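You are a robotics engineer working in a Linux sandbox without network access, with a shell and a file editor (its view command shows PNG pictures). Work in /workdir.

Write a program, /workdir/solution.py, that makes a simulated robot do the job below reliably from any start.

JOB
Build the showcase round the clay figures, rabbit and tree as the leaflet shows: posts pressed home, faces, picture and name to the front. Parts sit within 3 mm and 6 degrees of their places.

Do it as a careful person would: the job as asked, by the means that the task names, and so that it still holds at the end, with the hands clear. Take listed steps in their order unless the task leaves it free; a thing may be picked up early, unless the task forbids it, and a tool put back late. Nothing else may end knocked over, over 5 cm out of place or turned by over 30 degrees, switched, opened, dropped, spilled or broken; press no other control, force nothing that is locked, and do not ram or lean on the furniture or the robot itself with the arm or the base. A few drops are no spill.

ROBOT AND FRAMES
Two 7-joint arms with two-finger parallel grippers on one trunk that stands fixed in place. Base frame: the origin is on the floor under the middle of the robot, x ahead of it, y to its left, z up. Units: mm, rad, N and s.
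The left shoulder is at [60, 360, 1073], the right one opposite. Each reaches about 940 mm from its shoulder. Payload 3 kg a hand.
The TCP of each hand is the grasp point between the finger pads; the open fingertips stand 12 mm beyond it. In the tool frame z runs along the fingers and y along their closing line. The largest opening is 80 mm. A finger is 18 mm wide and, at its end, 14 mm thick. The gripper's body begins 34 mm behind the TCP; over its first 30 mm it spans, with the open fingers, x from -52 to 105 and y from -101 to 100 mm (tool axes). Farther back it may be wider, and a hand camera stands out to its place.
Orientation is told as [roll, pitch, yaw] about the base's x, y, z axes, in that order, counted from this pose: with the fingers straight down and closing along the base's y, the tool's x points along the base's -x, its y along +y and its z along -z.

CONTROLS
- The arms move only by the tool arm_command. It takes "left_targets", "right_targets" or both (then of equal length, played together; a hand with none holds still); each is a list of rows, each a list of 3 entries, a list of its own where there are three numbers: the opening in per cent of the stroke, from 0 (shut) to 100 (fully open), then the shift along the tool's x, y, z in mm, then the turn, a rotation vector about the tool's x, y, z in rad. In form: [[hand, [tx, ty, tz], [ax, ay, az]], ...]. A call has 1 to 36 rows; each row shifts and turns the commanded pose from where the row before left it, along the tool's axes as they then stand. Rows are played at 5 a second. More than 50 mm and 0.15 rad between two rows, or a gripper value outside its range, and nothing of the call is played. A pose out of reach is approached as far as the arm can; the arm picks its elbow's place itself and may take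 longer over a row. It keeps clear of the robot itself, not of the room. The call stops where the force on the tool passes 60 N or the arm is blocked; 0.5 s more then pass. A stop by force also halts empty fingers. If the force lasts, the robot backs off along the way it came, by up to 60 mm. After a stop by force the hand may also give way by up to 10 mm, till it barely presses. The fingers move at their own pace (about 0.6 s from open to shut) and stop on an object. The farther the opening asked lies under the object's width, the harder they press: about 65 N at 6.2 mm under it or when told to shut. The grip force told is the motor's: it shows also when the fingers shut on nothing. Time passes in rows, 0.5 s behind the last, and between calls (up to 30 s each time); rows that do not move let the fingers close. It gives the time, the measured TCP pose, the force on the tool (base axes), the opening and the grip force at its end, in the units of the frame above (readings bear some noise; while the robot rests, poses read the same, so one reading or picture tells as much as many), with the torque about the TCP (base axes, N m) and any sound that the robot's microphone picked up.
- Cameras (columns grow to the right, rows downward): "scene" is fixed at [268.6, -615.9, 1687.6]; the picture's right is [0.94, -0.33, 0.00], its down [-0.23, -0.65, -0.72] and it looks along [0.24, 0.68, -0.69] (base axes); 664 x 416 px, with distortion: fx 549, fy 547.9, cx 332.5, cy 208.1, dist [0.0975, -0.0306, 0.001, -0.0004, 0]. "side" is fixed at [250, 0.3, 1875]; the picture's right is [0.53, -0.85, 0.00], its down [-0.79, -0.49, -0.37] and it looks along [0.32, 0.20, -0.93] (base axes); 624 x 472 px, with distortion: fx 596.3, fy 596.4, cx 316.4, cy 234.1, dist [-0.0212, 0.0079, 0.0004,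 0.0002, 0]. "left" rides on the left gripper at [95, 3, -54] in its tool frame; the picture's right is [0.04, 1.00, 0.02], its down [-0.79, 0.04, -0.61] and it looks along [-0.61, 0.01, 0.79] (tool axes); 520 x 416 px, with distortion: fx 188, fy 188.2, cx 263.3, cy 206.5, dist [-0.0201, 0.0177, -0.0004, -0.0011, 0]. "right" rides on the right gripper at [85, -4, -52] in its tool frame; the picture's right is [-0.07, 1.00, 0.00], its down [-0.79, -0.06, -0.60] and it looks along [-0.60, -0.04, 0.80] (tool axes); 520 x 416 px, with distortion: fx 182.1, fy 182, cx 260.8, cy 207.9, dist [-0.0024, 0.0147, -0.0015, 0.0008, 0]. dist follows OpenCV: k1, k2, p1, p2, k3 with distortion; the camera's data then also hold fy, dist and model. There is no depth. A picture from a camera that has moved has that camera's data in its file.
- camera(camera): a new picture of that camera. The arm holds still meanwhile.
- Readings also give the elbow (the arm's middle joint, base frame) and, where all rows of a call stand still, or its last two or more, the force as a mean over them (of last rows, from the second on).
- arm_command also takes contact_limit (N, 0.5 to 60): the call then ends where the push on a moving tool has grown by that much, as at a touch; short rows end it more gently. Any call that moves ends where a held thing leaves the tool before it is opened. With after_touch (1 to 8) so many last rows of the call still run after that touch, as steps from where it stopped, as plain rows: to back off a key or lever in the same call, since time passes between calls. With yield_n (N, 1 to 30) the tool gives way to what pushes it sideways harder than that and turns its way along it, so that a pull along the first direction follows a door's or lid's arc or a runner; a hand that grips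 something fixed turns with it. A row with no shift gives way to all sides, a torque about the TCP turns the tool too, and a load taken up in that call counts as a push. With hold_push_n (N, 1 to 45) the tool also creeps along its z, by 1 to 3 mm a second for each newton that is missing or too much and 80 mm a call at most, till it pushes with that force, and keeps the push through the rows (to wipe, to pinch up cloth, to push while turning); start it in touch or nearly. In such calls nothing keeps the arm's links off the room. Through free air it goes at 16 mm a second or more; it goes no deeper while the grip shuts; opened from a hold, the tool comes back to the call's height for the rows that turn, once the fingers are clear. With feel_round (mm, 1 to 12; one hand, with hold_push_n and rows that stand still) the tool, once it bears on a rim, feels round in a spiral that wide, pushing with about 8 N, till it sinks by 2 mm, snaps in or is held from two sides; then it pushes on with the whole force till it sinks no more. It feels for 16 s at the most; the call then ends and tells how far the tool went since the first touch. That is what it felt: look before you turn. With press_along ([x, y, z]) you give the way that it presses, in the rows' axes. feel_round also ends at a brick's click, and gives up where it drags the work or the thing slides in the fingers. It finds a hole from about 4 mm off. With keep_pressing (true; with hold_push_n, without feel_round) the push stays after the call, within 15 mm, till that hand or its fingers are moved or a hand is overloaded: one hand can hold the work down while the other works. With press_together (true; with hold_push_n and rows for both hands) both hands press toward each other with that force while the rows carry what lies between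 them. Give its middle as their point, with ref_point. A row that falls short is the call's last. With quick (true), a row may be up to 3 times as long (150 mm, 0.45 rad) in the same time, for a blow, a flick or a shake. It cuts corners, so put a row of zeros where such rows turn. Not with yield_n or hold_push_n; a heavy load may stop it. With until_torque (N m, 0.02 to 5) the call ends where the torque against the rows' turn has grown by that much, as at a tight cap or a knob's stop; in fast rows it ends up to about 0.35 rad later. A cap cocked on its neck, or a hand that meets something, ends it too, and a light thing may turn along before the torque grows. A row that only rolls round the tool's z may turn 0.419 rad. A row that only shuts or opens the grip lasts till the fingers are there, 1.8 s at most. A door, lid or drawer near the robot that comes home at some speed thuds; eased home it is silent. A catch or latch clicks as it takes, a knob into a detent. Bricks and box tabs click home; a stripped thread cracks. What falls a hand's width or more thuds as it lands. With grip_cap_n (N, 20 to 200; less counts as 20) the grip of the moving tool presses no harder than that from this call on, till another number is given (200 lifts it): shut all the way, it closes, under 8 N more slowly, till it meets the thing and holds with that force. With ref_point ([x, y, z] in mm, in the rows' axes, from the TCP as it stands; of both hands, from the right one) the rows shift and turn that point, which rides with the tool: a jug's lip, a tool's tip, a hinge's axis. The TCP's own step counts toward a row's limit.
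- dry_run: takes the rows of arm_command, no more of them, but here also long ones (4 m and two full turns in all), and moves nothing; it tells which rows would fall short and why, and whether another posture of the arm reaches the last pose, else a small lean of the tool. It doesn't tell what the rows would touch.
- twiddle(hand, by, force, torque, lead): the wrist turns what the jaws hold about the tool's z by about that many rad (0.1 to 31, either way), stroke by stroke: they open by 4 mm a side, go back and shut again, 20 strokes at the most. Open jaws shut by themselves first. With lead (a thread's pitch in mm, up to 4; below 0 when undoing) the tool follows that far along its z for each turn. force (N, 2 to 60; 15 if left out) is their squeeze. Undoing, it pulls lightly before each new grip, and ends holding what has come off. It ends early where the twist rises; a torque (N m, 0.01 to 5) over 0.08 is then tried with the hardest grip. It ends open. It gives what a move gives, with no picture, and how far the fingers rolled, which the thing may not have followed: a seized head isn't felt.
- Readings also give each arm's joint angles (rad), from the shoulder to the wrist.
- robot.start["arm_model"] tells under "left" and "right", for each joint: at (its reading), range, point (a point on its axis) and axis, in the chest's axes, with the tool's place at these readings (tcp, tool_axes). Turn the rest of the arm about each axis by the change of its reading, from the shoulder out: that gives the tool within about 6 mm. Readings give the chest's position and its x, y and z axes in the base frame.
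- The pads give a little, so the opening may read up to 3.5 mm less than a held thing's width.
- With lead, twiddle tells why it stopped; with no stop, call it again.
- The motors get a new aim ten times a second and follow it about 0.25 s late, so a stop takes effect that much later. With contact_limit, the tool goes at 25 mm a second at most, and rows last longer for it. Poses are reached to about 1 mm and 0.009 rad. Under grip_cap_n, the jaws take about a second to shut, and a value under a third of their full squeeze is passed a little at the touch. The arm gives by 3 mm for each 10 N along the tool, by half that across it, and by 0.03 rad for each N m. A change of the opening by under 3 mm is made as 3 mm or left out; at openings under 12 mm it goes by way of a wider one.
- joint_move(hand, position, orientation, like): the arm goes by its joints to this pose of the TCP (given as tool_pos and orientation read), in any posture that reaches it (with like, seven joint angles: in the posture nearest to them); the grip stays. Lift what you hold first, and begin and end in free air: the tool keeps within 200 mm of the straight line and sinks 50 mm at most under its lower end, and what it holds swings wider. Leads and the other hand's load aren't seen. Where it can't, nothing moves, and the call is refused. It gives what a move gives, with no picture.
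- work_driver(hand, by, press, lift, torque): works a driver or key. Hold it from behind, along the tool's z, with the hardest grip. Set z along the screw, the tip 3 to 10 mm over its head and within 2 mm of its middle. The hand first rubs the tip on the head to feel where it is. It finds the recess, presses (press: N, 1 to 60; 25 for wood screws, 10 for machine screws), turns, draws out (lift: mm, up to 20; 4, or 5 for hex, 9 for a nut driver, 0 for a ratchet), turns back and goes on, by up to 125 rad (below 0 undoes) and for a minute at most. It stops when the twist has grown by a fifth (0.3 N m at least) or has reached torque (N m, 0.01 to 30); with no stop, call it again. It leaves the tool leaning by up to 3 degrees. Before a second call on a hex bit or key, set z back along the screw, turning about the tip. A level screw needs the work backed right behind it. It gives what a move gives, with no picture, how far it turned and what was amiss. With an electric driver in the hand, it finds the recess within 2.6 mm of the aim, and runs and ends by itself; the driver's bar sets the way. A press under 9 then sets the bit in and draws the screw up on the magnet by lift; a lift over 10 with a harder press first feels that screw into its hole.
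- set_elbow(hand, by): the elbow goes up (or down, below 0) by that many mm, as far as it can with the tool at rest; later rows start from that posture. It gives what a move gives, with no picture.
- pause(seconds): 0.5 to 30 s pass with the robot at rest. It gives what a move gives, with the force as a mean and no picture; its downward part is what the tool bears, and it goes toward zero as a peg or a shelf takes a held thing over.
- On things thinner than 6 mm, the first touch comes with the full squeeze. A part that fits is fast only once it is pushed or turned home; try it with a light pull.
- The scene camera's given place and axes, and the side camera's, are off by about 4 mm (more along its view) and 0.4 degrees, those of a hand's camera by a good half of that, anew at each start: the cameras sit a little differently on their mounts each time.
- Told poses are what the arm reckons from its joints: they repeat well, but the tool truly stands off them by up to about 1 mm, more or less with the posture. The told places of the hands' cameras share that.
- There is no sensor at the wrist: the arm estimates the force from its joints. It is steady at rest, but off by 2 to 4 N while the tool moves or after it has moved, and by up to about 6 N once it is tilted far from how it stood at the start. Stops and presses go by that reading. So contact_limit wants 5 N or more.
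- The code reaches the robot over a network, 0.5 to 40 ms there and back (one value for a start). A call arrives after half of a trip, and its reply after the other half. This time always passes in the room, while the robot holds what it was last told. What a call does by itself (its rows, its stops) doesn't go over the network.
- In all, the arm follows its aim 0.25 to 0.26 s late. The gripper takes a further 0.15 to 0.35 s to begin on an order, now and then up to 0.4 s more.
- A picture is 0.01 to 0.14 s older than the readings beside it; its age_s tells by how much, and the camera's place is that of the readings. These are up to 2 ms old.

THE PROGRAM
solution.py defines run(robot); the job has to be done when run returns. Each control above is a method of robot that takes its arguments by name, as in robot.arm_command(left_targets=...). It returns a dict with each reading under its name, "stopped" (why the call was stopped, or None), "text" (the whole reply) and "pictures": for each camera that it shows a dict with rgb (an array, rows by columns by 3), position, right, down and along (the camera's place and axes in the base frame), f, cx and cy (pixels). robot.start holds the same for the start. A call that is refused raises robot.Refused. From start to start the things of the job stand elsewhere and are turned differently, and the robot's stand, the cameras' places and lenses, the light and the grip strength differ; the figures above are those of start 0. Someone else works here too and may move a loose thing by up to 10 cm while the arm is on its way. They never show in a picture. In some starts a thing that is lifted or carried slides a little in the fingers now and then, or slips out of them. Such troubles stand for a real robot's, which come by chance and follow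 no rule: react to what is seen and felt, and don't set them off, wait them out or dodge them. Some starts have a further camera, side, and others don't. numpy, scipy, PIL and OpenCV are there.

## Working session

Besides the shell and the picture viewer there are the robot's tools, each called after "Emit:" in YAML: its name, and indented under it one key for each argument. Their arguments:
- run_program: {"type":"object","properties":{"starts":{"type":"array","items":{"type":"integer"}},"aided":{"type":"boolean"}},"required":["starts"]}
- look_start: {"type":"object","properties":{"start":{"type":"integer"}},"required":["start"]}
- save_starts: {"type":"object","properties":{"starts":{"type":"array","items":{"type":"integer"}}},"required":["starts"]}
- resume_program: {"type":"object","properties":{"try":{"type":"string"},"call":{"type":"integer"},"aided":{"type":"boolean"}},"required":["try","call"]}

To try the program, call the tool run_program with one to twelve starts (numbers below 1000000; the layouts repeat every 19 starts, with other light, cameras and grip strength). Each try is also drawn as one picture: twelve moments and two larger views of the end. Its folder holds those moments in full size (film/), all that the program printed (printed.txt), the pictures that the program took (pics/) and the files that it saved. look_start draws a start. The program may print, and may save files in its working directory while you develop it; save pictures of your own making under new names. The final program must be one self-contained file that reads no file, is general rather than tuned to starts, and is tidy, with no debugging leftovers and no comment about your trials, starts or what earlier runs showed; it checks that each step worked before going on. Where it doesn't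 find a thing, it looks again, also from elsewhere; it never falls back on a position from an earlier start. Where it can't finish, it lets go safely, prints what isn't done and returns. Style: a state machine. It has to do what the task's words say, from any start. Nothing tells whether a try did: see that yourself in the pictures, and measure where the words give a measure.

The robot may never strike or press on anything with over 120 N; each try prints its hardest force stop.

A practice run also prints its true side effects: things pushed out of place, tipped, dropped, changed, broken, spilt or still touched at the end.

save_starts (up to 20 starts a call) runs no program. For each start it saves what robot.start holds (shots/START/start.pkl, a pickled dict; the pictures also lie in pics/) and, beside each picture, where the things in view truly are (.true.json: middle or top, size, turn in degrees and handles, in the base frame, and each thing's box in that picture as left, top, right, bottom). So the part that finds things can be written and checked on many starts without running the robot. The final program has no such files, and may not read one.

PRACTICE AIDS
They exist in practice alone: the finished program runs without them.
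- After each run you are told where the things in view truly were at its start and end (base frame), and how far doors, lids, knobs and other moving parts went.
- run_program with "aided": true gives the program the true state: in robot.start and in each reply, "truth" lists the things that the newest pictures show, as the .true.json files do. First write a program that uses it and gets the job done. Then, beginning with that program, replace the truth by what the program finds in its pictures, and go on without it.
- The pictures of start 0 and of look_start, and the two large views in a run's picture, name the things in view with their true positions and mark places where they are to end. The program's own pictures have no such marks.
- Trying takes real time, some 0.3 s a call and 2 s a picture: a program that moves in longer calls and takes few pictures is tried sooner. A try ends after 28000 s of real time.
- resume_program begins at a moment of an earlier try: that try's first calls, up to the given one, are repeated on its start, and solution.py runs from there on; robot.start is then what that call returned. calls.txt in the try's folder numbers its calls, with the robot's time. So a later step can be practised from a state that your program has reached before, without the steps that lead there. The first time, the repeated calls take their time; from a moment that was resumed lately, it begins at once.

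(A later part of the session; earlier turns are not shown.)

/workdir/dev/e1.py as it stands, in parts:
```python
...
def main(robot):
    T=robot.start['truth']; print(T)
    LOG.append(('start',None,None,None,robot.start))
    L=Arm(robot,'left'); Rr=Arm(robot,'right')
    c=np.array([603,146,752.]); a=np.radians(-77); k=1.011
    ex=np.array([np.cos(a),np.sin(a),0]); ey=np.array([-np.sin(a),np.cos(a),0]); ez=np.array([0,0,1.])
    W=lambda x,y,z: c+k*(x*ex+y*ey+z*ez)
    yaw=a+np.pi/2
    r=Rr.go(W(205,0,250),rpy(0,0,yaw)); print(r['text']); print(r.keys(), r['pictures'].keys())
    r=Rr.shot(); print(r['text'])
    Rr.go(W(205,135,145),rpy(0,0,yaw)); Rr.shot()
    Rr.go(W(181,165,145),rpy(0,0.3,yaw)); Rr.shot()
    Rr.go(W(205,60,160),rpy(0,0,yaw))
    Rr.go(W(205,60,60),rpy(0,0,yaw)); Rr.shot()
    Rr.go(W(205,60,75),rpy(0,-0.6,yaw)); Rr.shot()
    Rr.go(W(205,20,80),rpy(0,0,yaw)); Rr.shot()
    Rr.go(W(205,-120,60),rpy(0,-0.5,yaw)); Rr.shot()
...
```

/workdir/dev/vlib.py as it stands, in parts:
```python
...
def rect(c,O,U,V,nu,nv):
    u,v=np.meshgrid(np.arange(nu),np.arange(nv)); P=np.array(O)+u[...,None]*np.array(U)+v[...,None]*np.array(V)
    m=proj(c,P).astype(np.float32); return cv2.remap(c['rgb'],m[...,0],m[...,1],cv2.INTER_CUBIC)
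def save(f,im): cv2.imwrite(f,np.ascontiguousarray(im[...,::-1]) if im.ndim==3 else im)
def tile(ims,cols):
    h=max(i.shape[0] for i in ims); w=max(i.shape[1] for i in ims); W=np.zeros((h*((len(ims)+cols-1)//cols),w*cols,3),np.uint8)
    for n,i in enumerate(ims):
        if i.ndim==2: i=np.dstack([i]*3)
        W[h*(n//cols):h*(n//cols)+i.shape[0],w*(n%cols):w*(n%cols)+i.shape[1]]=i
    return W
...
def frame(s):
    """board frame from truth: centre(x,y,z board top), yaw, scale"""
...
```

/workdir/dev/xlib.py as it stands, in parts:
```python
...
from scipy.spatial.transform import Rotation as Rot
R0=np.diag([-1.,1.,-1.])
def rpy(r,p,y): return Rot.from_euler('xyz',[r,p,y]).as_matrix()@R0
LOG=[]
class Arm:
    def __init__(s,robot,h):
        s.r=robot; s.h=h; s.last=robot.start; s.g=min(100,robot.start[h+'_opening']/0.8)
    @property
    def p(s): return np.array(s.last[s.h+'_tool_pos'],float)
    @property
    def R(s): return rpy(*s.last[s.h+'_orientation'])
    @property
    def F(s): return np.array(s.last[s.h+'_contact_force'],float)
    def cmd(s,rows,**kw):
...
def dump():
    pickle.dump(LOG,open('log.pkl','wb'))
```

```bash
cd /workdir; python3 - <<'E'
import sys; sys.path.insert(0,'dev')
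from xlib import *
L=pickle.load(open('runs/004_start10/log.pkl','rb'))
s=L[0][4]; h='right'
p=np.array(s[h+'_tool_pos']); R=rpy(*s[h+'_orientation'])
n=0
for k,hh,rows,kw,r in L[1:]:
    if k=='cmd' and hh==h:
        for g,t,a in rows:
            p=p+R@np.array(t,float); R=R@Rot.from_rotvec(a).as_matrix()
        n+=1
        print(n,len(rows),np.round(np.array(r[h+'_tool_pos'])-p,1),np.round(Rot.from_matrix(rpy(*r[h+'_orientation'])@R.T).as_rotvec()*1000).astype(int),end=' | ' if n%2 else '\n')
E
```

```text
1 7 [ 0.7  0.5 -0. ] [0 2 0] | 2 13 [ 0.7 -0.9  1.2] [-3  0 -4]
3 3 [0.  0.3 1.6] [0 2 2] | 4 8 [0.  0.1 0.6] [1 0 3]
5 8 [ 0.2 -0.1  0.7] [-1 -2  2] | 6 7 [ 0.4 -0.1  0. ] [1 4 3]
7 7 [ 0.1 -0.   1.4] [4 1 2] | 8 7 [-0.   0.5  0.6] [-1 -4  2]
9 7 [-0.  -0.2  1. ] [ 0 -1  3] | 10 27 [-0.6  0.2  2.4] [ 4 -5 -1]
11 1 [-0.6  0.3  2.3] [ 4 -5 -1] | 12 1 [-0.6  0.3  2.3] [ 3 -5 -1]
13 1 [-0.6  0.3  2.3] [ 3 -5 -1] | 14 1 [-0.6  0.3  2.3] [ 3 -5 -1]
15 1 [-0.6  0.3  2.3] [ 4 -5 -1] | 16 1 [-0.4  0.3  2.3] [ 4 -5 -1]
17 1 [-0.2  0.3  2.3] [ 4 -5 -1] | 18 1 [0.  0.3 2.3] [ 4 -5 -1]
19 1 [0.2 0.3 2.3] [ 4 -5 -1] | 20 1 [0.2 0.3 2.3] [ 4 -5 -1]
21 1 [0.2 0.3 2.3] [ 4 -5 -1] | 22 1 [-0.3  0.3  2.3] [ 4 -5 -1]
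23 1 [-0.8  0.3  2.3] [ 4 -5 -1] | 24 1 [-0.8  0.   2.3] [ 4 -5 -1]
25 1 [ 0.2 -0.3  2.6] [ 4 -5 -1] | 26 1 [0.3 0.5 2.5] [ 4 -5 -1]
27 1 [0.1 0.  2.2] [ 4 -5 -1] | 28 1 [ 0.2 -0.1  2.1] [ 3 -5 -1]
29 1 [-0.1  0.1  1.8] [ 3 -5 -1] | 30 1 [0.  0.2 2.1] [ 4 -5 -1]
31 1 [-0.1  0.2  1.9] [ 6 -5 -1] | 32 1 [0.1 0.3 1.7] [1 2 0]
33 1 [0.  0.3 1.9] [4 2 0] | 34 1 [0.  0.3 1.9] [ 4 -1  0]
35 1 [0.  0.3 1.9] [ 3 -4  0] | 36 1 [0.  0.3 1.9] [ 3 -7  0]
37 1 [0.  0.3 1.9] [ 3 -7  3] | 38 1 [-0.1  0.3  2. ] [ 2 -1  0]
39 1 [-0.1  0.3  2. ] [ 2 -1  3] | 40 1 [-0.1  0.3  2. ] [ 2 -1 -3]
41 1 [-0.1  0.4  2. ] [ 1 -1  0] | 42 1 [-0.1 -0.1  1.7] [ 1 -1  0]
43 7 [-0.   0.2  1.9] [ 1 -4 -9] | 44 10 [-0.4  0.2  0.4] [-1 -4  5]
45 11 [-0.4 -0.1  2.2] [ 1 -4  1] | 46 12 [-0.5 -0.3  1.7] [ 1 -2  2]
47 2 [-0.2  0.1  1.3] [-3  7 -1] | 48 2 [-0.4 -0.1  1.4] [-4  0 -2]
49 14 [-0.8  0.1  1.8] [-2 -2 -1] | 50 3 [-0.3 -0.9  2.1] [-2  3 -1]
51 8 [ 0.1 -0.6  2.2] [-3  1  0] | 52 9 [-0.  -0.1  2.3] [0 2 1]
53 3 [-0.3 -0.8  2.5] [ 2  4 -5] | 54 2 [-1.  -0.5  2.5] [ 2 -1  3]
55 1 [-0.7 -0.   2.8] [-2  3 -3] | 56 3 [-0.4 -0.6  2.7] [-5  3  4]
57 9 [-0.  -0.5  2.2] [ 2  0 -2] | 
```

```bash
cd /workdir; cat >> dev/vlib.py <<'E'
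def shots(run,tag=None,hand=None):
    L=pickle.load(open(f'/workdir/runs/{run}/log.pkl','rb')); out=[]
    for k,h,t,_,r in L:
        if k=='cam' and (tag is None or t==tag) and (hand is None or h==hand):
            c=dict(r['pictures'][h]); c['hand']=h; c['reply']=r; c['tag']=t; out.append(c)
    return out
def axes(a): 
    ex=np.array([np.cos(a),np.sin(a),0]); return ex,np.array([-ex[1],ex[0],0]),np.array([0,0,1.])
def grid(im,x0,y0,s,step=10):
    im=im.copy(); H,W=im.shape[:2]
    for x in range(int(np.ceil(x0/step))*step,int(x0+W/s),step):
        u=int(round((x-x0)*s)); im[::6,u]=(0,255,255); cv2.putText(im,str(x),(u-8,10),0,0.35,(0,255,255),1)
    for y in range(int(y0//step)*step,int(y0-H/s),-step):
        v=int(round((y0-y)*s)); im[v,::6]=(0,255,255); cv2.putText(im,str(y),(0,v+3),0,0.35,(0,255,255),1)
    return im
E
python3 - <<'E'
import sys; sys.path.insert(0,'dev')
from vlib import *
S=shots('004_start10','plinth'); c,a,k=frame(10); ex,ey,ez=axes(a)
print(S[1]['reply'].keys())
im=grid(rect(S[1],c+22*ez-100*ex+85*ey,ex/5,-ey/5,1000,850),-100,85,5)
F=shots('004_start10','fingers')
f=[cv2.resize(np.rot90(x['rgb'],2)[40:200,170:350],None,fx=2.6,fy=2.6,interpolation=cv2.INTER_CUBIC) for x in (F[1],F[3],F[5],F[7])]
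save('v/a.png',tile([im,tile(f,2)],2))
E
```

```text
dict_keys(['stopped', 'text', 'taken', 'truth', 'pictures'])
```

View /workdir/v/a.png

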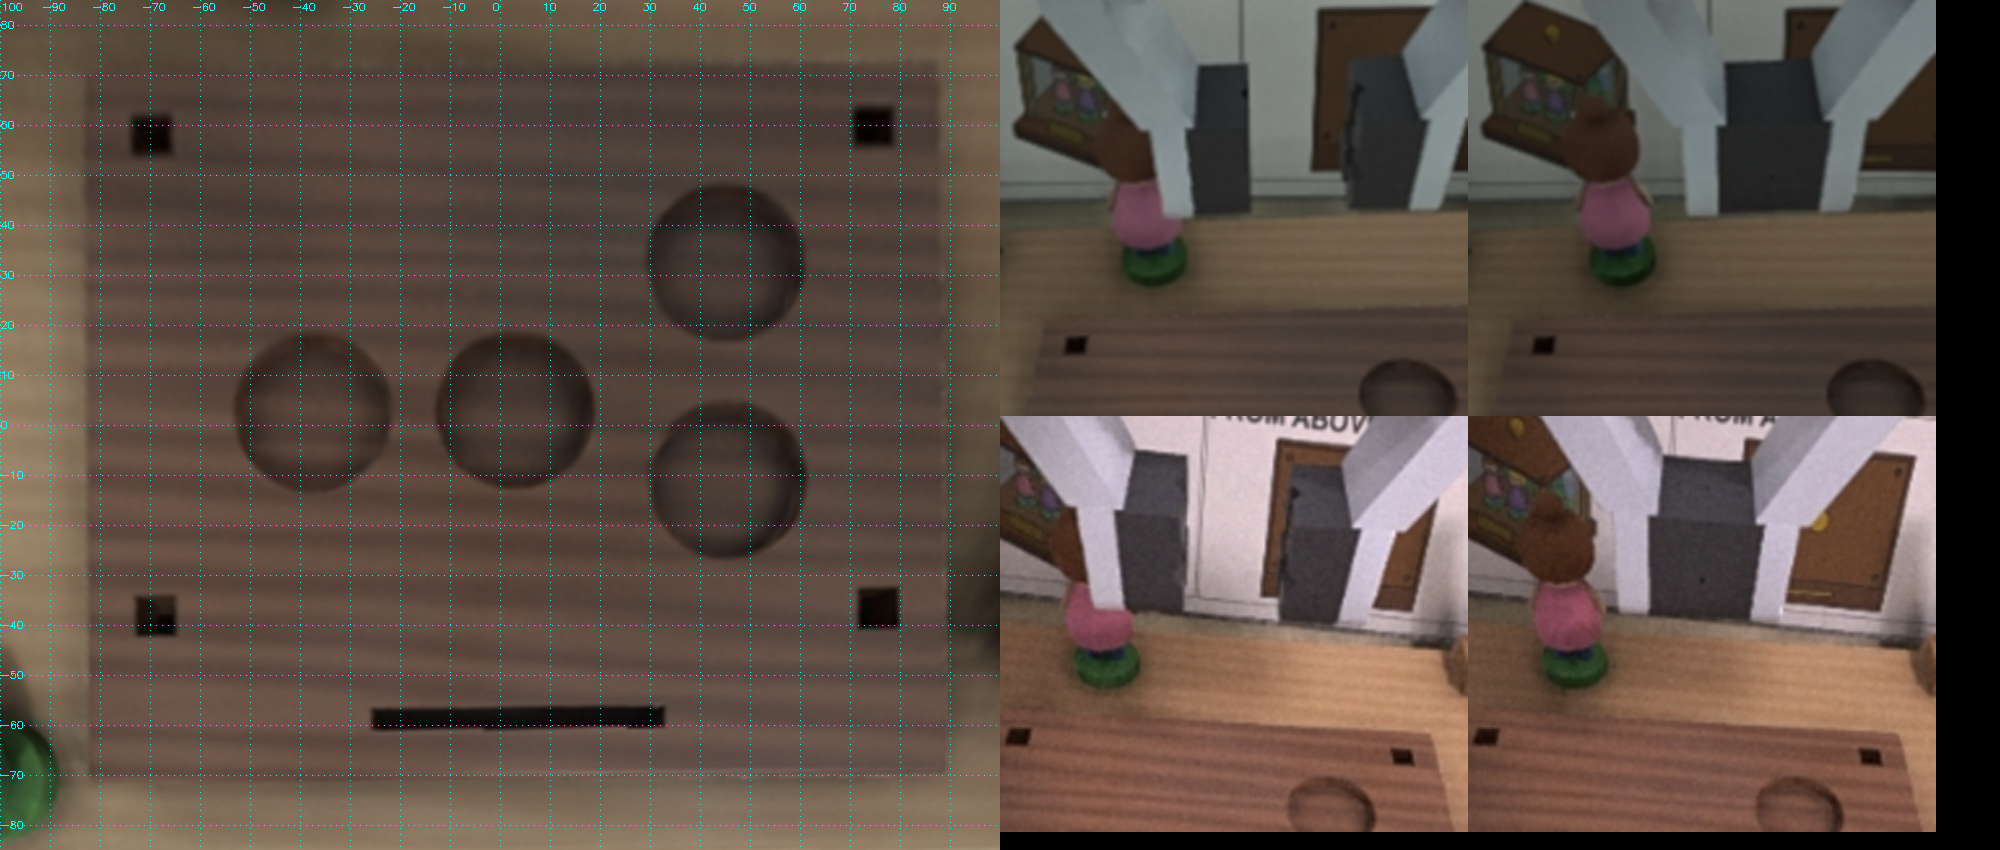

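```bash
cd /workdir; mkdir -p src; cat > src/10_vision.py <<'E'
# ---------------------------------------------------------------- pictures


def turn(vector):
    """Rotation matrix of a rotation vector."""
    return cv2.Rodrigues(np.asarray(vector, float))[0]


def turn_z(angle):
    c, s = math.cos(angle), math.sin(angle)
    return np.array([[c, -s, 0.0], [s, c, 0.0], [0.0, 0.0, 1.0]])


def wrap(angle, period=2 * math.pi):
    return (angle + period / 2) % period - period / 2


def unit(vectors):
    return vectors / np.maximum(np.linalg.norm(vectors, axis=-1, keepdims=True), 1e-9)


class Shot:
    """A picture with its camera. fix corrects the told place and axes, in the camera's axes."""

    def __init__(self, picture, fix=None):
        self.rgb = np.asarray(picture["rgb"], np.float32)
        u, _, vt = np.linalg.svd([picture["right"], picture["down"], picture["along"]])
        self.told_axes = u @ vt
        self.told_place = np.array(picture["position"], float)
        self.focal = np.array([picture["f"], picture.get("fy", picture["f"])], float)
        self.centre = np.array([picture["cx"], picture["cy"]], float)
        self.dist = np.array(picture.get("dist", np.zeros(5)), float)
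        self.free = np.ones(self.rgb.shape[:2], np.uint8)
        self.correct(np.zeros(6) if fix is None else fix)

    def correct(self, fix):
        self.place = self.told_place + self.told_axes.T @ fix[:3]
        self.axes = turn(fix[3:6]) @ self.told_axes

    def project(self, points):
        q = (np.asarray(points, float) - self.place) @ self.axes.T
        depth = np.maximum(q[..., 2], 1.0)
        x, y = np.clip(q[..., 0] / depth, -3, 3), np.clip(q[..., 1] / depth, -3, 3)
        k1, k2, p1, p2, k3 = self.dist
        r = np.minimum(x * x + y * y, 4.0)
        gain = 1 + r * (k1 + r * (k2 + r * k3))
        u = x * gain + 2 * p1 * x * y + p2 * (r + 2 * x * x)
        v = y * gain + p1 * (r + 2 * y * y) + 2 * p2 * x * y
        return np.stack([u, v], -1) * self.focal + self.centre

    def rays(self, pixels):
        matrix = np.array([[self.focal[0], 0, self.centre[0]], [0, self.focal[1], self.centre[1]], [0, 0, 1]])
        flat = cv2.undistortPoints(np.asarray(pixels, float).reshape(-1, 1, 2), matrix, self.dist)[:, 0]
        return unit(np.c_[flat, np.ones(len(flat))] @ self.axes)

    def shows(self, pixels, margin=2):
        """Which pixels lie in the picture and are not covered by the hand."""
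        h, w = self.free.shape
        u, v = np.rint(pixels[..., 0]).astype(int), np.rint(pixels[..., 1]).astype(int)
        inside = (u >= margin) & (u < w - margin) & (v >= margin) & (v < h - margin)
        return inside & (self.free[np.clip(v, 0, h - 1), np.clip(u, 0, w - 1)] > 0)

    def sample(self, pixels, image=None):
        image = self.rgb if image is None else image
        flat = np.asarray(pixels, np.float32).reshape(-1, 2)
        padded = np.zeros((-(-len(flat) // 1024) * 1024, 2), np.float32)
        padded[:len(flat)] = flat
        out = cv2.remap(image, padded.reshape(-1, 1024, 2), None, cv2.INTER_CUBIC, borderMode=cv2.BORDER_REPLICATE)
        return out.reshape((-1,) + image.shape[2:])[:len(flat)].reshape(pixels.shape[:-1] + image.shape[2:])


# An edge model is an array with a row for each point: its place, the edge's direction there,
# and a direction toward the darker side (zero where that is not known).


def line(a, b, count, dark=(0, 0, 0), trim=0.08):
    a, b = np.asarray(a, float), np.asarray(b, float)
    t = np.linspace(trim, 1 - trim, count)[:, None]
    return np.c_[a + t * (b - a), np.tile(np.r_[unit(b - a), dark], (count, 1))]


def oblong(x, y, z, width, depth, counts, dark_inside=0, trim=0.08):
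    w, d = width / 2, depth / 2
    rows = []
    for s in (-1, 1):
        rows.append(line((x - w, y + s * d, z), (x + w, y + s * d, z), counts[0], (0, -s * dark_inside, 0), trim))
        rows.append(line((x + s * w, y - d, z), (x + s * w, y + d, z), counts[1], (-s * dark_inside, 0, 0), trim))
    return np.vstack(rows)


def ring(x, y, z, radius, count, dark_inside=0):
    a = (np.arange(count) + 0.5) * 2 * math.pi / count
    out = np.c_[np.cos(a), np.sin(a), np.zeros(count)]
    return np.c_[(x, y, z) + radius * out, -out[:, 1], out[:, 0], out[:, 2], -dark_inside * out]


def placed(edges, origin, axes, scale=1.0):
    return np.c_[origin + scale * edges[:, :3] @ axes.T, edges[:, 3:6] @ axes.T, edges[:, 6:9] @ axes.T]


def find_edges(shot, edges, reach, least):
    """Looks across each model edge for the picture's edge: normals, places and whether one was found."""
    at = shot.project(edges[:, :3])
    along = unit(shot.project(edges[:, :3] + 0.5 * edges[:, 3:6]) - at)
    across = np.c_[-along[:, 1], along[:, 0]]
    sign = np.sign(np.round(np.sum((shot.project(edges[:, :3] + 0.5 * edges[:, 6:9]) - at) * across, 1), 3))
    steps = np.arange(-reach - 1.5, reach + 1.6, 0.5)
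    spots = at[:, None, None] + steps[:, None, None] * across[:, None, None]
    profile = shot.sample(spots + np.array([-1.2, 0, 1.2])[:, None] * along[:, None, None]).mean(2)
    slope = (profile[:, 4:] + profile[:, 3:-1] - profile[:, 1:-3] - profile[:, :-4]) / 3
    steps = steps[2:-2]
    strength = np.where(sign[:, None] == 0, np.sqrt((slope ** 2).mean(2)), -sign[:, None] * slope.mean(2))
    mid = strength[:, 1:-1]
    peaks = np.where((mid >= strength[:, :-2]) & (mid > strength[:, 2:]), mid, 0)
    best = np.argmax(peaks * np.exp(-0.5 * (steps[1:-1] / reach) ** 2), 1)
    rows = np.arange(len(at))
    a, b, c = (strength[rows, best + i] for i in range(3))
    shift = steps[best + 1] + 0.25 * np.clip((c - a) / np.maximum(2 * b - a - c, 1e-6), -1, 1)
    found = (peaks[rows, best] > least) & shot.shows(at)
    return across, at + shift[:, None] * across, found


Fit = namedtuple("Fit", "x share rms spread")


def fit_edges(shots, model, start, spread, reaches=(5, 3, 2), least=2.0, visible=None, prior=None):
    """Fits the numbers of model(x, shot) to the edges in the shots; spread says how far each may stray."""
    x, spread = np.array(start, float), np.array(spread, float)
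    prior = x.copy() if prior is None else np.array(prior, float)
    for reach in reaches:
        targets, wanted = [], 0
        for shot in shots:
            edges = model(x, shot)
            across, place, found = find_edges(shot, edges, reach, least)
            seen = shot.shows(shot.project(edges[:, :3]))
            if visible is not None:
                seen &= visible(x, shot, edges)
            wanted += seen.sum()
            targets.append((across, place, found & seen))

        def misses(values):
            parts = []
            for shot, (across, place, use) in zip(shots, targets):
                points = model(values, shot)[use, :3]
                parts.append(np.sum((shot.project(points) - place[use]) * across[use], 1))
            return np.concatenate(parts)

        miss = misses(x)
        jacobian = np.array([misses(x + step) - miss for step in np.diag(spread * 1e-3)]).T * 1e3
        change = np.zeros(len(x))
        for width in (reach, reach / 2, reach / 4, reach / 5):
            weight = 1 / (1 + ((miss + jacobian @ change) / width) ** 2) ** 2
            normal = jacobian.T @ (jacobian * weight[:, None]) + np.eye(len(x))
            change = -np.linalg.solve(normal, jacobian.T @ (weight * miss) + (x - prior) / spread)
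        x = x + change * spread
    miss = misses(x)
    good = np.abs(miss) < 0.8
    rms = float(np.sqrt(np.mean(miss[good] ** 2))) if good.any() else 9.0
    return Fit(x, good.sum() / max(wanted, 12), rms, np.sqrt(np.diag(np.linalg.inv(normal))) * spread)
E
cat > src/00_head.py <<'E'
import math
from collections import namedtuple

import cv2
import numpy as np
E
cat >> dev/vlib.py <<'E'
for _f in sorted(glob.glob('/workdir/src/*.py')): exec(compile(open(_f).read(),_f,'exec'))
def draw(shot,edges,z=3,rot=True,crop=None,im=None,col=(0,255,255)):
    if im is None: im=cv2.resize(np.clip(shot.rgb,0,255).astype(np.uint8),None,fx=z,fy=z,interpolation=cv2.INTER_CUBIC)
    px=shot.project(edges[:,:3])
    for u,v in px:
        cv2.circle(im,(int(round(((u+.5)*z-.5)*8)),int(round(((v+.5)*z-.5)*8))),6,col,-1,cv2.LINE_AA,3)
    if crop is not None:
        ok=(px[:,0]>0)&(px[:,0]<520)&(px[:,1]>0)&(px[:,1]<416)
        if ok.any():
            a=np.maximum(px[ok].min(0)-crop,0).astype(int)*z; b=(px[ok].max(0)+crop).astype(int)*z; im=im[a[1]:b[1],a[0]:b[0]]
    return np.ascontiguousarray(im[::-1,::-1]) if rot else im
np.set_printoptions(precision=2,suppress=True,linewidth=200)
E
cat > dev/m1.py <<'E'
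import sys; sys.path.insert(0,'dev')
from vlib import *
d0=np.array([76,61,-39,8.4,-60,62,4.6,16.5,-42,2,0,2,45,-12,45,33,180,150.])
def plinth(d):
    E=[oblong(s*d[0],y,0,d[3],d[3],(3,3),1,0.3) for s in(-1,1) for y in d[1:3]]
    E.append(oblong(0,d[4],0,d[5],d[6],(10,1),1,0.1)[list(range(10))+list(range(11,21))])
    E.append(oblong(0,d[4],0,d[5],d[6],(0,2),1,0.45))
    E+=[ring(d[8+2*i],d[9+2*i],0,d[7],16,1) for i in range(4)]
    E.append(oblong(0,0,0,d[16],d[17],(10,10)))
    return np.vstack(E)
CAL={}
for s in (10,1,17):
  c,a,k=frame({1:20}.get(s,s)); ex,ey,ez=axes(a)
  print(s,c,np.degrees(a),k)
  for h in('left','right'):
    S=[Shot(p) for p in shots(f'004_start{s}','plinth',h)]
    f0=S[0].focal.copy(); c0=S[0].centre.copy()
    def model(x,sh):
        sh.correct(x[5:11]); sh.focal=f0*(1+x[11]); sh.centre=c0+x[12:14]; return placed(plinth(x[14:]),x[:3],turn_z(x[3]),x[4])
    x0=np.r_[c+22*k*ez,a,k,np.zeros(9),d0]
    for ff in (1e-5,1):
        sp=np.r_[5,5,5,.05,.02,4,4,8,.01,.01,.01,0.02*ff,3*ff,3*ff,np.ones(18)*1e-3]
        f=fit_edges(S,model,x0,sp,(12,8,5,3))
        sp[15:]=2
        f=fit_edges(S,model,f.x,sp,(3,3,2,2),prior=x0)
        x=f.x; print(h,x[:3],'%.2f %.4f'%(np.degrees(x[3]),x[4]),x[5:8],x[8:11]*1000,'f %.4f'%x[11],x[12:14],'share %.2f rms %.3f'%(f.share,f.rms)); 
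        if ff<1: print('     ',x[14:]); CAL[s,h]=x
save('v/a.png',tile([draw(sh,model(x,sh),2) for sh in S[3:7]],2))
pickle.dump(CAL,open('dev/cal.pkl','wb'))
E
time python3 dev/m1.py
```

```text
10 [546.   6. 756.] -91.0 1.0
left [546.14   6.46 777.83] -90.38 0.9876 [-1.85  0.    0.63] [ 1.23 -2.71  0.77] f -0.0000 [-0. -0.] share 0.86 rms 0.299
      [ 76.    60.94 -40.4    8.6  -61.59  61.74   6.82  16.71 -42.52   2.06   0.09   2.09  44.62 -13.12  44.65  32.52 180.47 149.71]
left [546.08   6.46 778.02] -90.34 0.9897 [-1.96 -0.12  0.84] [-0.61 -2.94  1.53] f -0.0050 [-0.12 -0.78] share 0.86 rms 0.295
right [545.88   6.31 777.95] -90.57 0.9859 [ 3.72 -0.67 -5.93] [ 3.01 -0.65 -2.76] f -0.0000 [-0. -0.] share 0.84 rms 0.279
      [ 76.    61.01 -40.26   8.43 -61.3   61.64   6.96  16.7  -42.54   2.3    0.02   2.29  44.58 -12.9   44.6   32.67 179.88 149.42]
right [545.84   6.32 777.97] -90.49 0.9874 [ 3.53 -0.84 -5.84] [ 0.97  0.43 -1.69] f -0.0019 [-0.68 -0.77] share 0.83 rms 0.276
1 [538.  74. 761.] -95.0 1.0222222222222221
left [538.37  73.35 782.78] -94.42 1.0101 [0.12 0.6  2.68] [ 3.4  -5.83  6.9 ] f -0.0000 [-0.  0.] share 0.80 rms 0.337
      [ 76.    61.12 -40.14   8.6  -60.47  61.73   5.68  16.74 -42.49   2.37   0.04   2.34  44.57 -12.92  44.67  32.66 180.39 149.59]
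left [538.38  73.37 782.9 ] -94.41 1.0094 [0.03 0.62 3.02] [ 3.51 -6.06  6.72] f -0.0032 [-0.09  0.03] share 0.83 rms 0.330
right [537.29  74.42 783.65] -94.77 1.0107 [0.8  0.21 3.83] [ 4.14  4.77 -4.89] f -0.0000 [-0. -0.] share 0.87 rms 0.293
      [ 76.    61.06 -40.19   8.72 -61.31  61.81   6.97  16.77 -42.58   2.28   0.01   2.3   44.59 -12.88  44.59  32.66 180.28 149.59]
right [537.29  74.41 783.44] -94.69 1.0115 [0.67 0.02 4.04] [ 3.28  4.95 -3.79] f -0.0009 [-0.31 -0.34] share 0.87 rms 0.293
17 [566.33 115.02 744.  ] -83.0 1.0
left [567.89 114.96 763.46] -83.52 0.9868 [-0.44  0.05  1.55] [ 5.86  2.46 -3.03] f -0.0000 [-0. -0.] share 0.82 rms 0.291
      [ 76.    60.56 -40.75   8.47 -61.75  61.58   6.96  16.7  -42.47   1.71   0.04   1.72  44.61 -13.47  44.61  32.11 179.96 150.14]
left [567.86 114.96 763.58] -83.50 0.9889 [-0.48 -0.07  1.51] [ 3.97  2.46 -2.86] f -0.0023 [-0.05 -0.78] share 0.82 rms 0.285
right [567.16 115.05 767.86] -83.71 0.9834 [ 1.52  0.84 -0.6 ] [ 4.66  2.33 -7.1 ] f 0.0000 [-0. -0.] share 0.85 rms 0.305
      [ 76.    61.34 -40.04   8.72 -61.22  61.79   6.92  16.78 -42.55   2.55   0.07   2.52  44.59 -12.7   44.64  32.97 181.09 150.5 ]
right [567.15 115.05 768.13] -83.57 0.9836 [ 1.26  0.95 -0.8 ] [ 3.69  3.03 -5.25] f -0.0001 [-0.67 -0.27] share 0.86 rms 0.305
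real	0m25.594s
user	0m35.243s
sys	0m0.181s
```

```bash
cd /workdir; sed -i 's/^d0=.*/d0=np.array([75,60,-40,8.5,-62,61,4.6,16.5,-42,2,0,2,44,-13,44,32,178,148.])/; s/for ff in (1e-5,1)/for ff in (1e-5,)/' dev/m1.py; python3 dev/m1.py
python3 - <<'E'
import re
s=open('/workdir/dev/vlib.py').read()
s=s.replace("""    for k,h,t,_,r in L:
""","""    for k,h,t,_,r in L:
        if 'left_tool_pos' in r: last=r
""").replace("c['tag']=t;","c['tag']=t; c['last']=last;")
s+='''
R0=np.diag([-1.,1.,-1.])
def rpy(r,p,y): return Rot.from_euler('xyz',[r,p,y]).as_matrix()@R0
def mount(run,h):
    r=pickle.load(open(f'/workdir/runs/{run}/log.pkl','rb'))[0][4]; sh=Shot(r['pictures'][h]); R=rpy(*r[h+'_orientation'])
    return R.T@(sh.told_place-r[h+'_tool_pos']), sh.told_axes@R
def toolof(sh,m):
    R=sh.told_axes.T@m[1]; return sh.told_place-R@m[0],R
def srect(sh,O,U,V,nu,nv):
    u,v=np.meshgrid(np.arange(nu),np.arange(nv)); P=np.array(O)+u[...,None]*np.array(U)+v[...,None]*np.array(V)
    return np.clip(sh.sample(sh.project(P)),0,255).astype(np.uint8)
'''
open('/workdir/dev/vlib.py','w').write(s)
E
python3 - <<'E'
import sys; sys.path.insert(0,'dev')
from vlib import *
CAL=pickle.load(open('dev/cal.pkl','rb')); ims=[]
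for s,h in((10,'left'),(1,'right')):
    m=mount(f'004_start{s}',h)
    for p in (shots(f'004_start{s}','plinth',h)[3],shots(f'004_start{s}','fingers',h)[1]):
        sh=Shot(p,CAL[s,h][5:11]); t,R=toolof(sh,m); print(p['last'][h+'_opening'],t-p['last'][h+'_tool_pos'])
        ims.append(grid(srect(sh,t+R@[9,90,-45],-R[:,1]/8,R[:,2]/8,1440,500),-90,45,8,5))
save('v/a.png',tile(ims[:3],1))
E
```

```text
10 [546.   6. 756.] -91.0 1.0
left [546.24   6.46 777.85] -90.38 1.0006 [-1.86 -0.01  0.63] [ 1.29 -2.84  0.94] f -0.0000 [-0. -0.] share 0.90 rms 0.294
      [ 75.    60.05 -39.98   8.49 -61.99  60.91   4.53  16.49 -41.97   1.92   0.08   1.96  44.04 -13.06  44.05  31.99 178.08 147.6 ]
right [545.89   6.31 777.94] -90.59 0.9986 [ 3.72 -0.68 -5.88] [ 3.02 -0.57 -3.05] f -0.0000 [-0. -0.] share 0.88 rms 0.278
      [ 75.    60.2  -39.75   8.33 -61.75  60.73   4.43  16.48 -41.99   2.25   0.02   2.24  43.99 -12.76  44.03  32.23 177.53 147.48]
1 [538.  74. 761.] -95.0 1.0222222222222221
left [538.38  73.37 782.59] -94.42 1.0221 [0.03 0.51 3.02] [ 2.81 -6.32  6.66] f -0.0000 [-0.  0.] share 0.87 rms 0.336
      [ 75.    60.3  -39.64   8.48 -61.56  60.88   4.57  16.52 -41.93   2.31   0.06   2.29  43.99 -12.77  44.09  32.19 178.03 147.62]
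right [537.35  74.41 783.85] -94.78 1.0236 [0.84 0.31 3.72] [ 4.05  5.06 -5.07] f 0.0000 [-0. -0.] share 0.90 rms 0.291
      [ 75.    60.19 -39.73   8.61 -61.71  61.01   4.61  16.55 -42.03   2.19   0.01   2.2   44.   -12.78  44.01  32.16 177.93 147.54]
17 [566.33 115.02 744.  ] -83.0 1.0
left [567.93 114.97 763.71] -83.49 0.9994 [-0.47  0.15  1.41] [ 5.96  2.17 -2.56] f 0.0000 [-0. -0.] share 0.86 rms 0.287
      [ 75.    59.72 -40.27   8.36 -62.21  60.72   4.43  16.48 -41.92   1.64   0.03   1.65  44.02 -13.34  44.01  31.65 177.49 148.16]
right [567.57 115.09 768.13] -83.71 0.9963 [ 1.51  0.97 -0.79] [ 4.94  2.3  -7.12] f 0.0000 [-0. -0.] share 0.87 rms 0.298
      [ 75.    60.15 -39.93   8.61 -61.92  60.91   4.65  16.56 -42.     2.12   0.06   2.09  43.99 -12.94  44.04  32.13 178.6  149.27]
80.0 [-0.01  0.4   0.01]
16.1 [-0.    0.18 -0.02]
79.9 [-0.49  0.24  0.16]
15.9 [ 0.06  0.31 -0.02]
```

View /workdir/v/a.png

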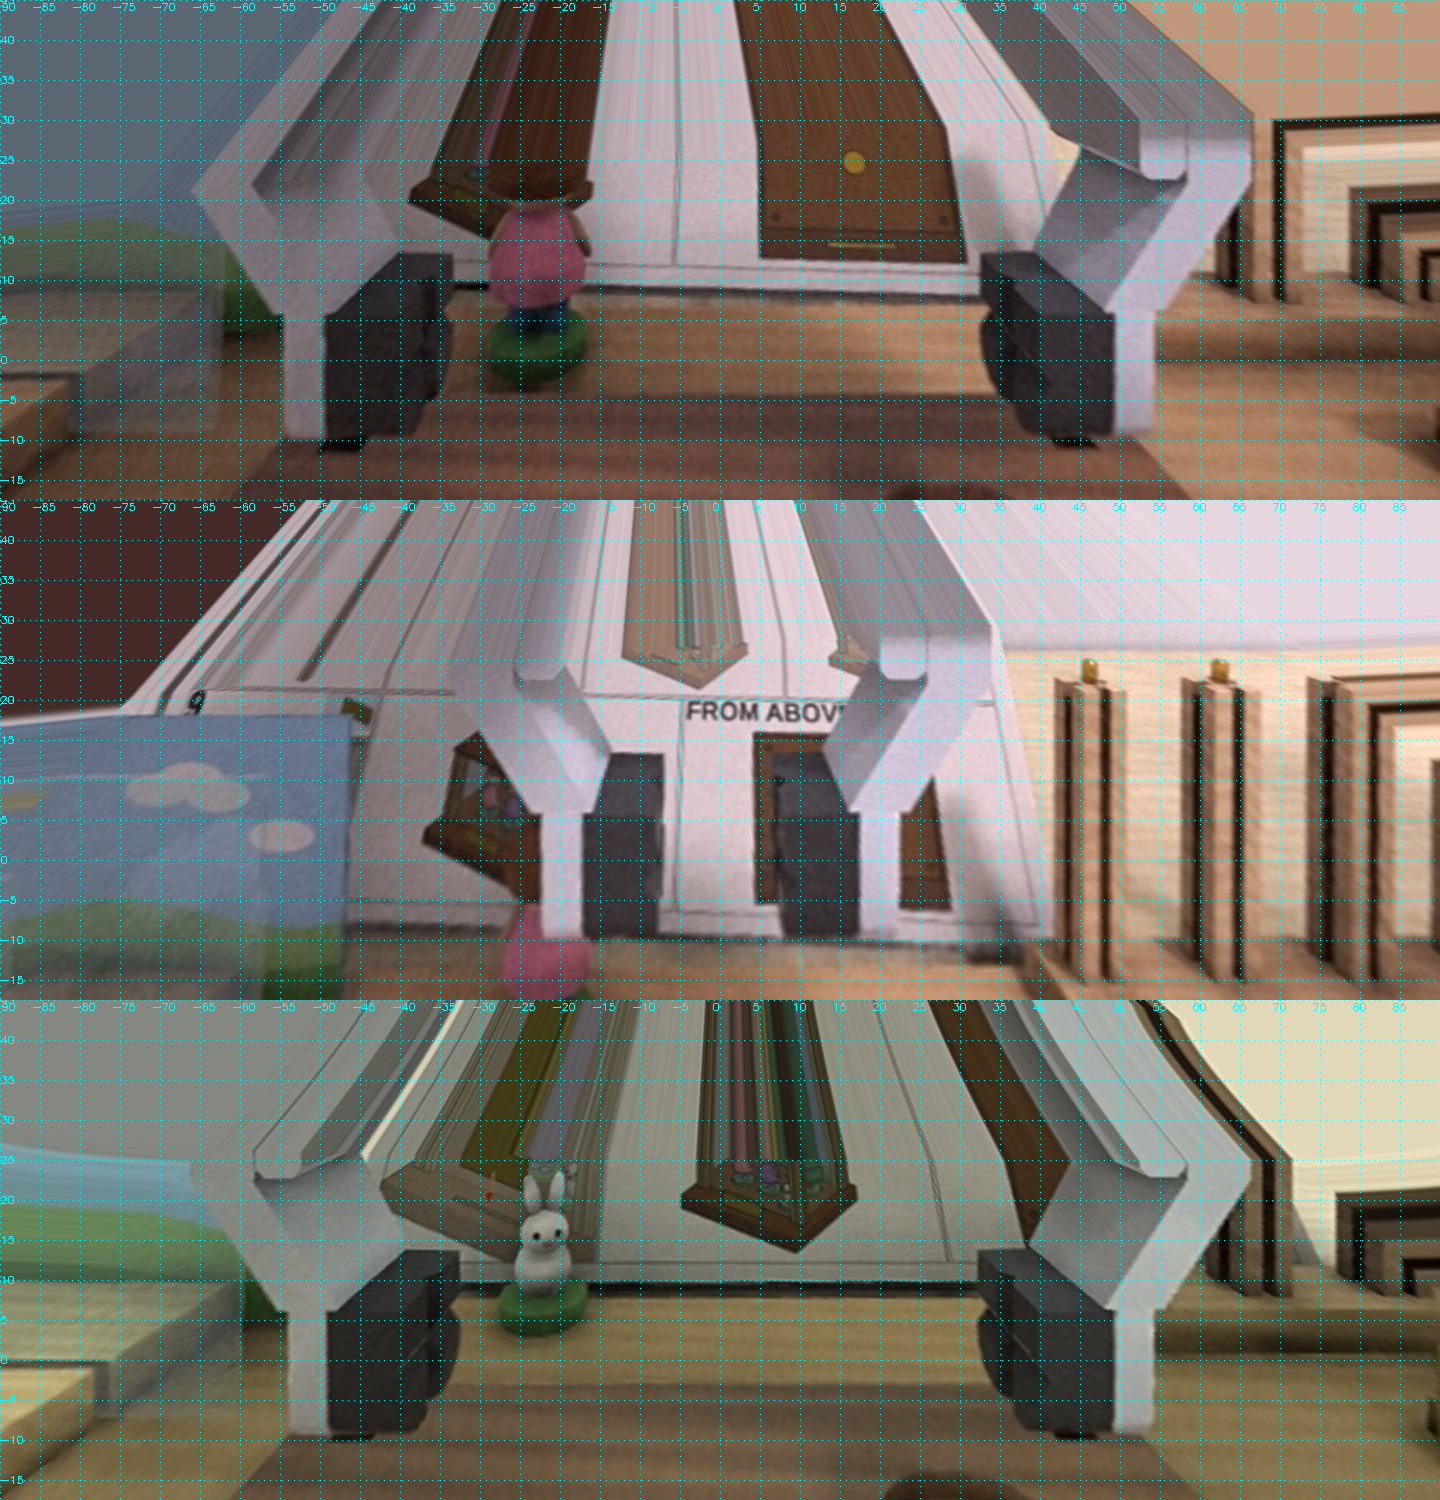

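```bash
cd /workdir; python3 - <<'E'
s=open('/workdir/dev/vlib.py').read()
a=s.index('def mount'); b=s.index('def toolof')
s=s[:a]+'''def mount(run,h):
    T=[];M=[]
    for p in shots(run,None,h):
        r=p['last']; sh=Shot(p); R=rpy(*r[h+'_orientation']); T.append(sh.told_axes@(sh.told_place-r[h+'_tool_pos'])); M.append(sh.told_axes@R)
    u,_,vt=np.linalg.svd(np.mean(M,0)); M0=u@vt
    mount.sd=(np.std(T,0),np.std([Rot.from_matrix(M0.T@m).as_rotvec() for m in M],0)*1000)
    return M0.T@np.mean(T,0),M0
'''+s[b:]
open('/workdir/dev/vlib.py','w').write(s)
E
cat > dev/m2.py <<'E'
import sys; sys.path.insert(0,'dev')
from vlib import *
E=[oblong(s*75,y,0,8.5,8.5,(3,3),1,0.3) for s in(-1,1) for y in (60,-40)]
E+=[oblong(0,-62,0,60.9,4.55,(10,0),1,0.1),oblong(0,-62,0,60.9,4.55,(0,2),1,0.45)]
E+=[ring(x,y,0,16.5,16,1) for x,y in((-42,2),(0,2),(44,-13),(44,32))]
PL=np.vstack(E)
def fingers(g,d):
    E=[]
    for s in(-1,1):
        y=s*(g/2+d[0]); yo=s*(g/2+d[1]); yi=s*g/2
        E+=[line((d[4],y,d[3]),(d[4],y,d[2]),8,(0,-s,0),0.15),line((d[4],yi,d[2]),(d[4],y,d[2]),5,(0,0,-1),0.25),line((-d[4],yi,d[3]),(-d[4],y,d[3]),5,(1,0,0),0.25),
            line((d[4],yo,d[3]),(d[4],yo,d[2]),5,(0,0,0),0.15)]
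    return np.vstack(E)
CAL=pickle.load(open('dev/cal.pkl','rb')); C2={}
for s in (10,1,17):
  c,a,k=frame({1:20}.get(s,s)); print(s,c[2]+22*k)
  for h in('left','right'):
    run=f'004_start{s}'; m=mount(run,h); S=[]
    for p in shots(run,'plinth',h)+shots(run,'fingers',h)[:3]:
        sh=Shot(p); sh.tool=toolof(sh,m); sh.g=p['last'][h+'_opening']; S.append(sh)
    def model(x,sh):
        sh.correct(x[5:11]); return np.vstack([placed(PL,x[:3],turn([x[11],x[12],0])@turn_z(x[3]),x[4]),placed(fingers(sh.g,x[13:]),*sh.tool)])
    x0=np.r_[CAL[s,h][:11],0,0,9.3,14.4,9.6,-6,8.75]; pr=x0.copy(); pr[5:11]=0
    sp=np.r_[5,5,5,.05,.02,4,4,8,.01,.01,.01,.005,.005,2,2,2,2,1e-3]
    f=fit_edges(S,model,x0,sp,(6,4,3,2,2),prior=pr); x=f.x; C2[s,h]=x
    print(h,x[:3],'%.2f %.4f'%(np.degrees(x[3]),x[4]),x[5:8],x[8:11]*1000,x[11:13]*1000,x[13:17],'share %.2f rms %.3f'%(f.share,f.rms),[sh.g for sh in S[-4:]])
print(mount.sd,f.spread)
save('v/a.png',tile([draw(sh,model(x,sh),2) for sh in S[7:11]],2))
pickle.dump(C2,open('dev/cal2.pkl','wb'))
E
time python3 dev/m2.py
```

```text
10 778.0
left [546.25   6.42 778.41] -90.63 0.9959 [-1.66  0.41  0.76] [ 0.53 -1.08 -3.21] [0.53 0.92] [ 9.39 14.35  9.37 -5.86] share 0.95 rms 0.250 [80.0, 40.0, 16.1, 4.0]
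right [546.13   6.28 778.01] -90.47 0.9948 [ 3.43 -0.59 -5.53] [ 2.7  -2.24 -1.58] [0.09 0.28] [ 9.37 14.34  9.46 -5.57] share 0.95 rms 0.258 [80.0, 40.0, 16.1, 4.0]
1 783.4888888888889
left [538.76  73.51 783.63] -94.79 1.0180 [0.39 1.02 2.7 ] [ 2.5  -3.67  1.31] [ 0.51 -2.31] [ 9.18 14.14  9.5  -5.44] share 0.80 rms 0.340 [79.9, 40.0, 15.9, 4.1]
right [537.62  74.39 783.93] -94.77 1.0204 [0.71 0.45 4.04] [ 3.4   4.31 -5.41] [1.   2.27] [ 9.42 14.28  9.32 -5.89] share 0.95 rms 0.225 [79.9, 40.0, 15.9, 4.1]
17 766.0
left [567.65 114.89 764.07] -83.37 0.9958 [-0.76  0.49  1.47] [ 4.99  0.38 -1.14] [0.71 0.08] [ 9.41 14.38 11.61 -7.51] share 0.88 rms 0.275 [79.9, 40.0, 15.9, 4.1]
right [567.66 115.12 766.84] -83.36 0.9959 [1.23 0.29 0.36] [ 3.71 -0.05 -1.73] [-0.39  0.24] [ 9.39 14.24  9.13 -6.13] share 0.96 rms 0.240 [79.9, 40.0, 15.9, 4.1]
(array([0.41, 0.27, 0.43]), array([1.56, 1.26, 2.28])) [0.04 0.04 1.31 0.   0.   0.17 0.77 1.07 0.   0.   0.   0.   0.   0.08 0.1  1.31 1.31 0.  ]
real	0m3.121s
user	0m3.137s
sys	0m0.187s
```

```bash
cd /workdir; python3 - <<'E'
import sys; sys.path.insert(0,'dev')
from vlib import *
run='004_start10'
st=pickle.load(open(f'runs/{run}/log.pkl','rb'))[0][4]
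def fk(m,q):
    R=np.eye(3);t=np.zeros(3)
    for i in range(7):
        Ri=turn(unit(np.array(m['axis'][i]))*(q[i]-m['at'][i])); p=np.array(m['point'][i]); t=t+R@(p-Ri@p); R=R@Ri
    return R@np.array(m['tcp'])+t, R@np.array(m['tool_axes']).T
h='right'; m=mount(run,h)
for p in shots(run,None,h):
    r=p['last']; sh=Shot(p); R=rpy(*r[h+'_orientation']); t,Rc=toolof(sh,m); tf,Rf=fk(st['arm_model'][h],r[h+'_joint angles']); tf=tf+r['chest position']
    print(r[h+'_tool_pos'],r[h+'_orientation'],'cam-tool',t-r[h+'_tool_pos'],Rot.from_matrix(Rc@R.T).as_rotvec()*1000,R.T@(sh.told_place-r[h+'_tool_pos']),'fk',tf-r[h+'_tool_pos'],np.round(Rot.from_matrix(Rf@R.T).as_rotvec()*1000,1))
E
```

```text
[566.2, 4.3, 957.5] [-0.003, -0.002, -0.021] cam-tool [-0.11  0.13 -0.12] [ 0.69 -0.65  0.73] [ 91.12   4.73 -53.5 ] fk [ 0.45 -0.58 -0.19] [-0.4 -1.2 -0.9]
[575.3, 6.9, 866.4] [0.003, 0.002, -0.012] cam-tool [ 0.09 -0.08 -0.2 ] [1.74 0.22 0.69] [ 90.87   4.47 -53.51] fk [-0.3   0.02 -0.34] [ 1.2 -0.1  0.4]
[555.1, -5.9, 825.0] [0.002, 0.0, -0.916] cam-tool [ 0.29  0.1  -0.  ] [0.3  0.02 0.53] [ 90.85   4.93 -53.69] fk [ 0.8  -0.04  0.34] [ 0.4 -1.   0.2]
[561.2, 5.5, 826.0] [-0.002, -0.002, -0.019] cam-tool [ 0.13  0.14 -0.  ] [ 0.54  0.22 -2.76] [ 90.81   5.07 -53.69] fk [ 0.07 -0.03 -0.07] [-0.3  1.  -0.6]
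[556.9, 16.5, 825.3] [0.005, 0.002, 0.787] cam-tool [0.02 0.24 0.31] [ 1.73  0.21 -4.02] [ 90.82   5.15 -53.89] fk [ 0.31 -0.27  0.54] [ 0.9  0.  -1.6]
[545.8, 20.9, 827.1] [-0.003, -0.003, 1.557] cam-tool [-0.16  0.04 -0.26] [ 0.27  0.42 -2.7 ] [ 90.92   5.08 -53.39] fk [-0.06  0.31  0.4 ] [ 0.5 -1.1  0. ]
[535.1, 16.8, 825.3] [0.0, 0.007, 2.386] cam-tool [0.42 0.1  0.14] [-0.08  0.88 -2.63] [ 91.22   4.55 -53.76] fk [ 0.71 -0.42 -0.27] [-0.5  0.5 -0.6]
[530.8, 5.5, 826.4] [0.0, -0.003, 3.128] cam-tool [0.07 0.05 0.21] [-0.29  0.09 -3.52] [ 91.01   4.96 -53.87] fk [-0.24  0.79  0.42] [-0.4 -0.   1.1]
[545.3, 6.5, 897.1] [0.005, -0.004, -0.018] cam-tool [-0.03 -0.17 -0.06] [-0.36  0.39  1.41] [ 90.98   4.43 -53.64] fk [0.31 0.22 0.35] [ 0.5 -0.7  1.6]
[545.3, 6.5, 897.1] [0.004, -0.004, -0.018] cam-tool [-0.03 -0.16 -0.07] [0.62 0.44 1.46] [ 90.98   4.37 -53.65] fk [0.31 0.22 0.35] [ 1.5 -0.7  1.7]
[545.3, 6.5, 897.1] [0.004, -0.004, -0.018] cam-tool [-0.03 -0.17 -0.06] [0.64 0.37 1.41] [ 90.98   4.37 -53.65] fk [0.31 0.22 0.35] [ 1.5 -0.7  1.7]
[545.3, 6.5, 897.1] [0.004, -0.004, -0.018] cam-tool [-0.03 -0.17 -0.06] [0.64 0.37 1.41] [ 90.98   4.37 -53.65] fk [0.31 0.22 0.35] [ 1.5 -0.7  1.7]
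[514.1, -202.7, 879.6] [0.002, -0.002, -0.826] cam-tool [-0.18  0.16 -0.07] [-3.11  1.48  5.05] [ 91.29   4.39 -53.47] fk [-0.3   0.56 -0.12] [-0.4  1.   1.2]
[513.6, -203.4, 877.6] [0.0, -0.002, 0.292] cam-tool [ 0.07 -0.1   0.65] [-0.5  -0.59 -3.24] [ 90.93   4.92 -54.28] fk [-0.57  0.07 -0.43] [-0.8  2.6 -0.6]
[514.1, -203.3, 905.3] [0.0, -0.002, 1.553] cam-tool [-0.14  0.09 -0.25] [ 0.46  0.07 -1.56] [ 90.9    4.98 -53.38] fk [-0.45 -0.07 -0.49] [-0.1  0.6  1.7]
[514.0, -203.2, 903.7] [0.0, -0.002, 2.986] cam-tool [ 0.15  0.27 -0.21] [-0.84  1.13 -2.86] [ 91.11   4.62 -53.38] fk [ 0.02  0.62 -0.35] [-0.9  1.3  0.9]
[582.8, -199.2, 905.6] [0.003, -0.007, 3.122] cam-tool [-0.02 -0.29  0.  ] [ 0.38 -6.03  1.51] [ 90.63   4.88 -54.22] fk [-0.38  0.26 -0.3 ] [-0.8  0.9  0.3]
[652.7, -211.7, 901.0] [0.004, -0.002, 1.883] cam-tool [-0.07  0.31  0.19] [ 1.36 -5.06  0.46] [ 90.64   4.92 -53.86] fk [0.07 1.23 0.46] [ 0.2 -1.   3.2]
[672.1, -246.1, 901.1] [0.002, 0.005, 0.984] cam-tool [-0.19  0.19  0.32] [-0.08 -1.08  4.02] [ 90.96   4.65 -53.94] fk [-0.23 -0.46 -0.01] [-1.   0.2  0.7]
[671.6, -245.9, 900.9] [0.004, 0.002, -0.021] cam-tool [ 0.08 -0.29 -0.01] [-0.34 -0.66  0.21] [ 90.92   4.41 -53.6 ] fk [-0.05  0.07 -0.32] [-0.3 -0.4 -0.5]
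[672.9, -156.6, 901.2] [0.002, 0.002, -0.023] cam-tool [-0.22  0.32  0.09] [ 1.76 -0.72  2.33] [ 91.24   4.71 -53.71] fk [-0.23  0.7  -0.08] [-0.4  0.1  2.4]
[612.7, -199.8, 856.3] [-0.004, 0.004, -0.023] cam-tool [-0.02  0.01 -0.53] [ 0.55 -0.97  2.07] [ 91.05   4.5  -53.05] fk [-0.71  1.33 -0.58] [1.  0.7 3.5]
```

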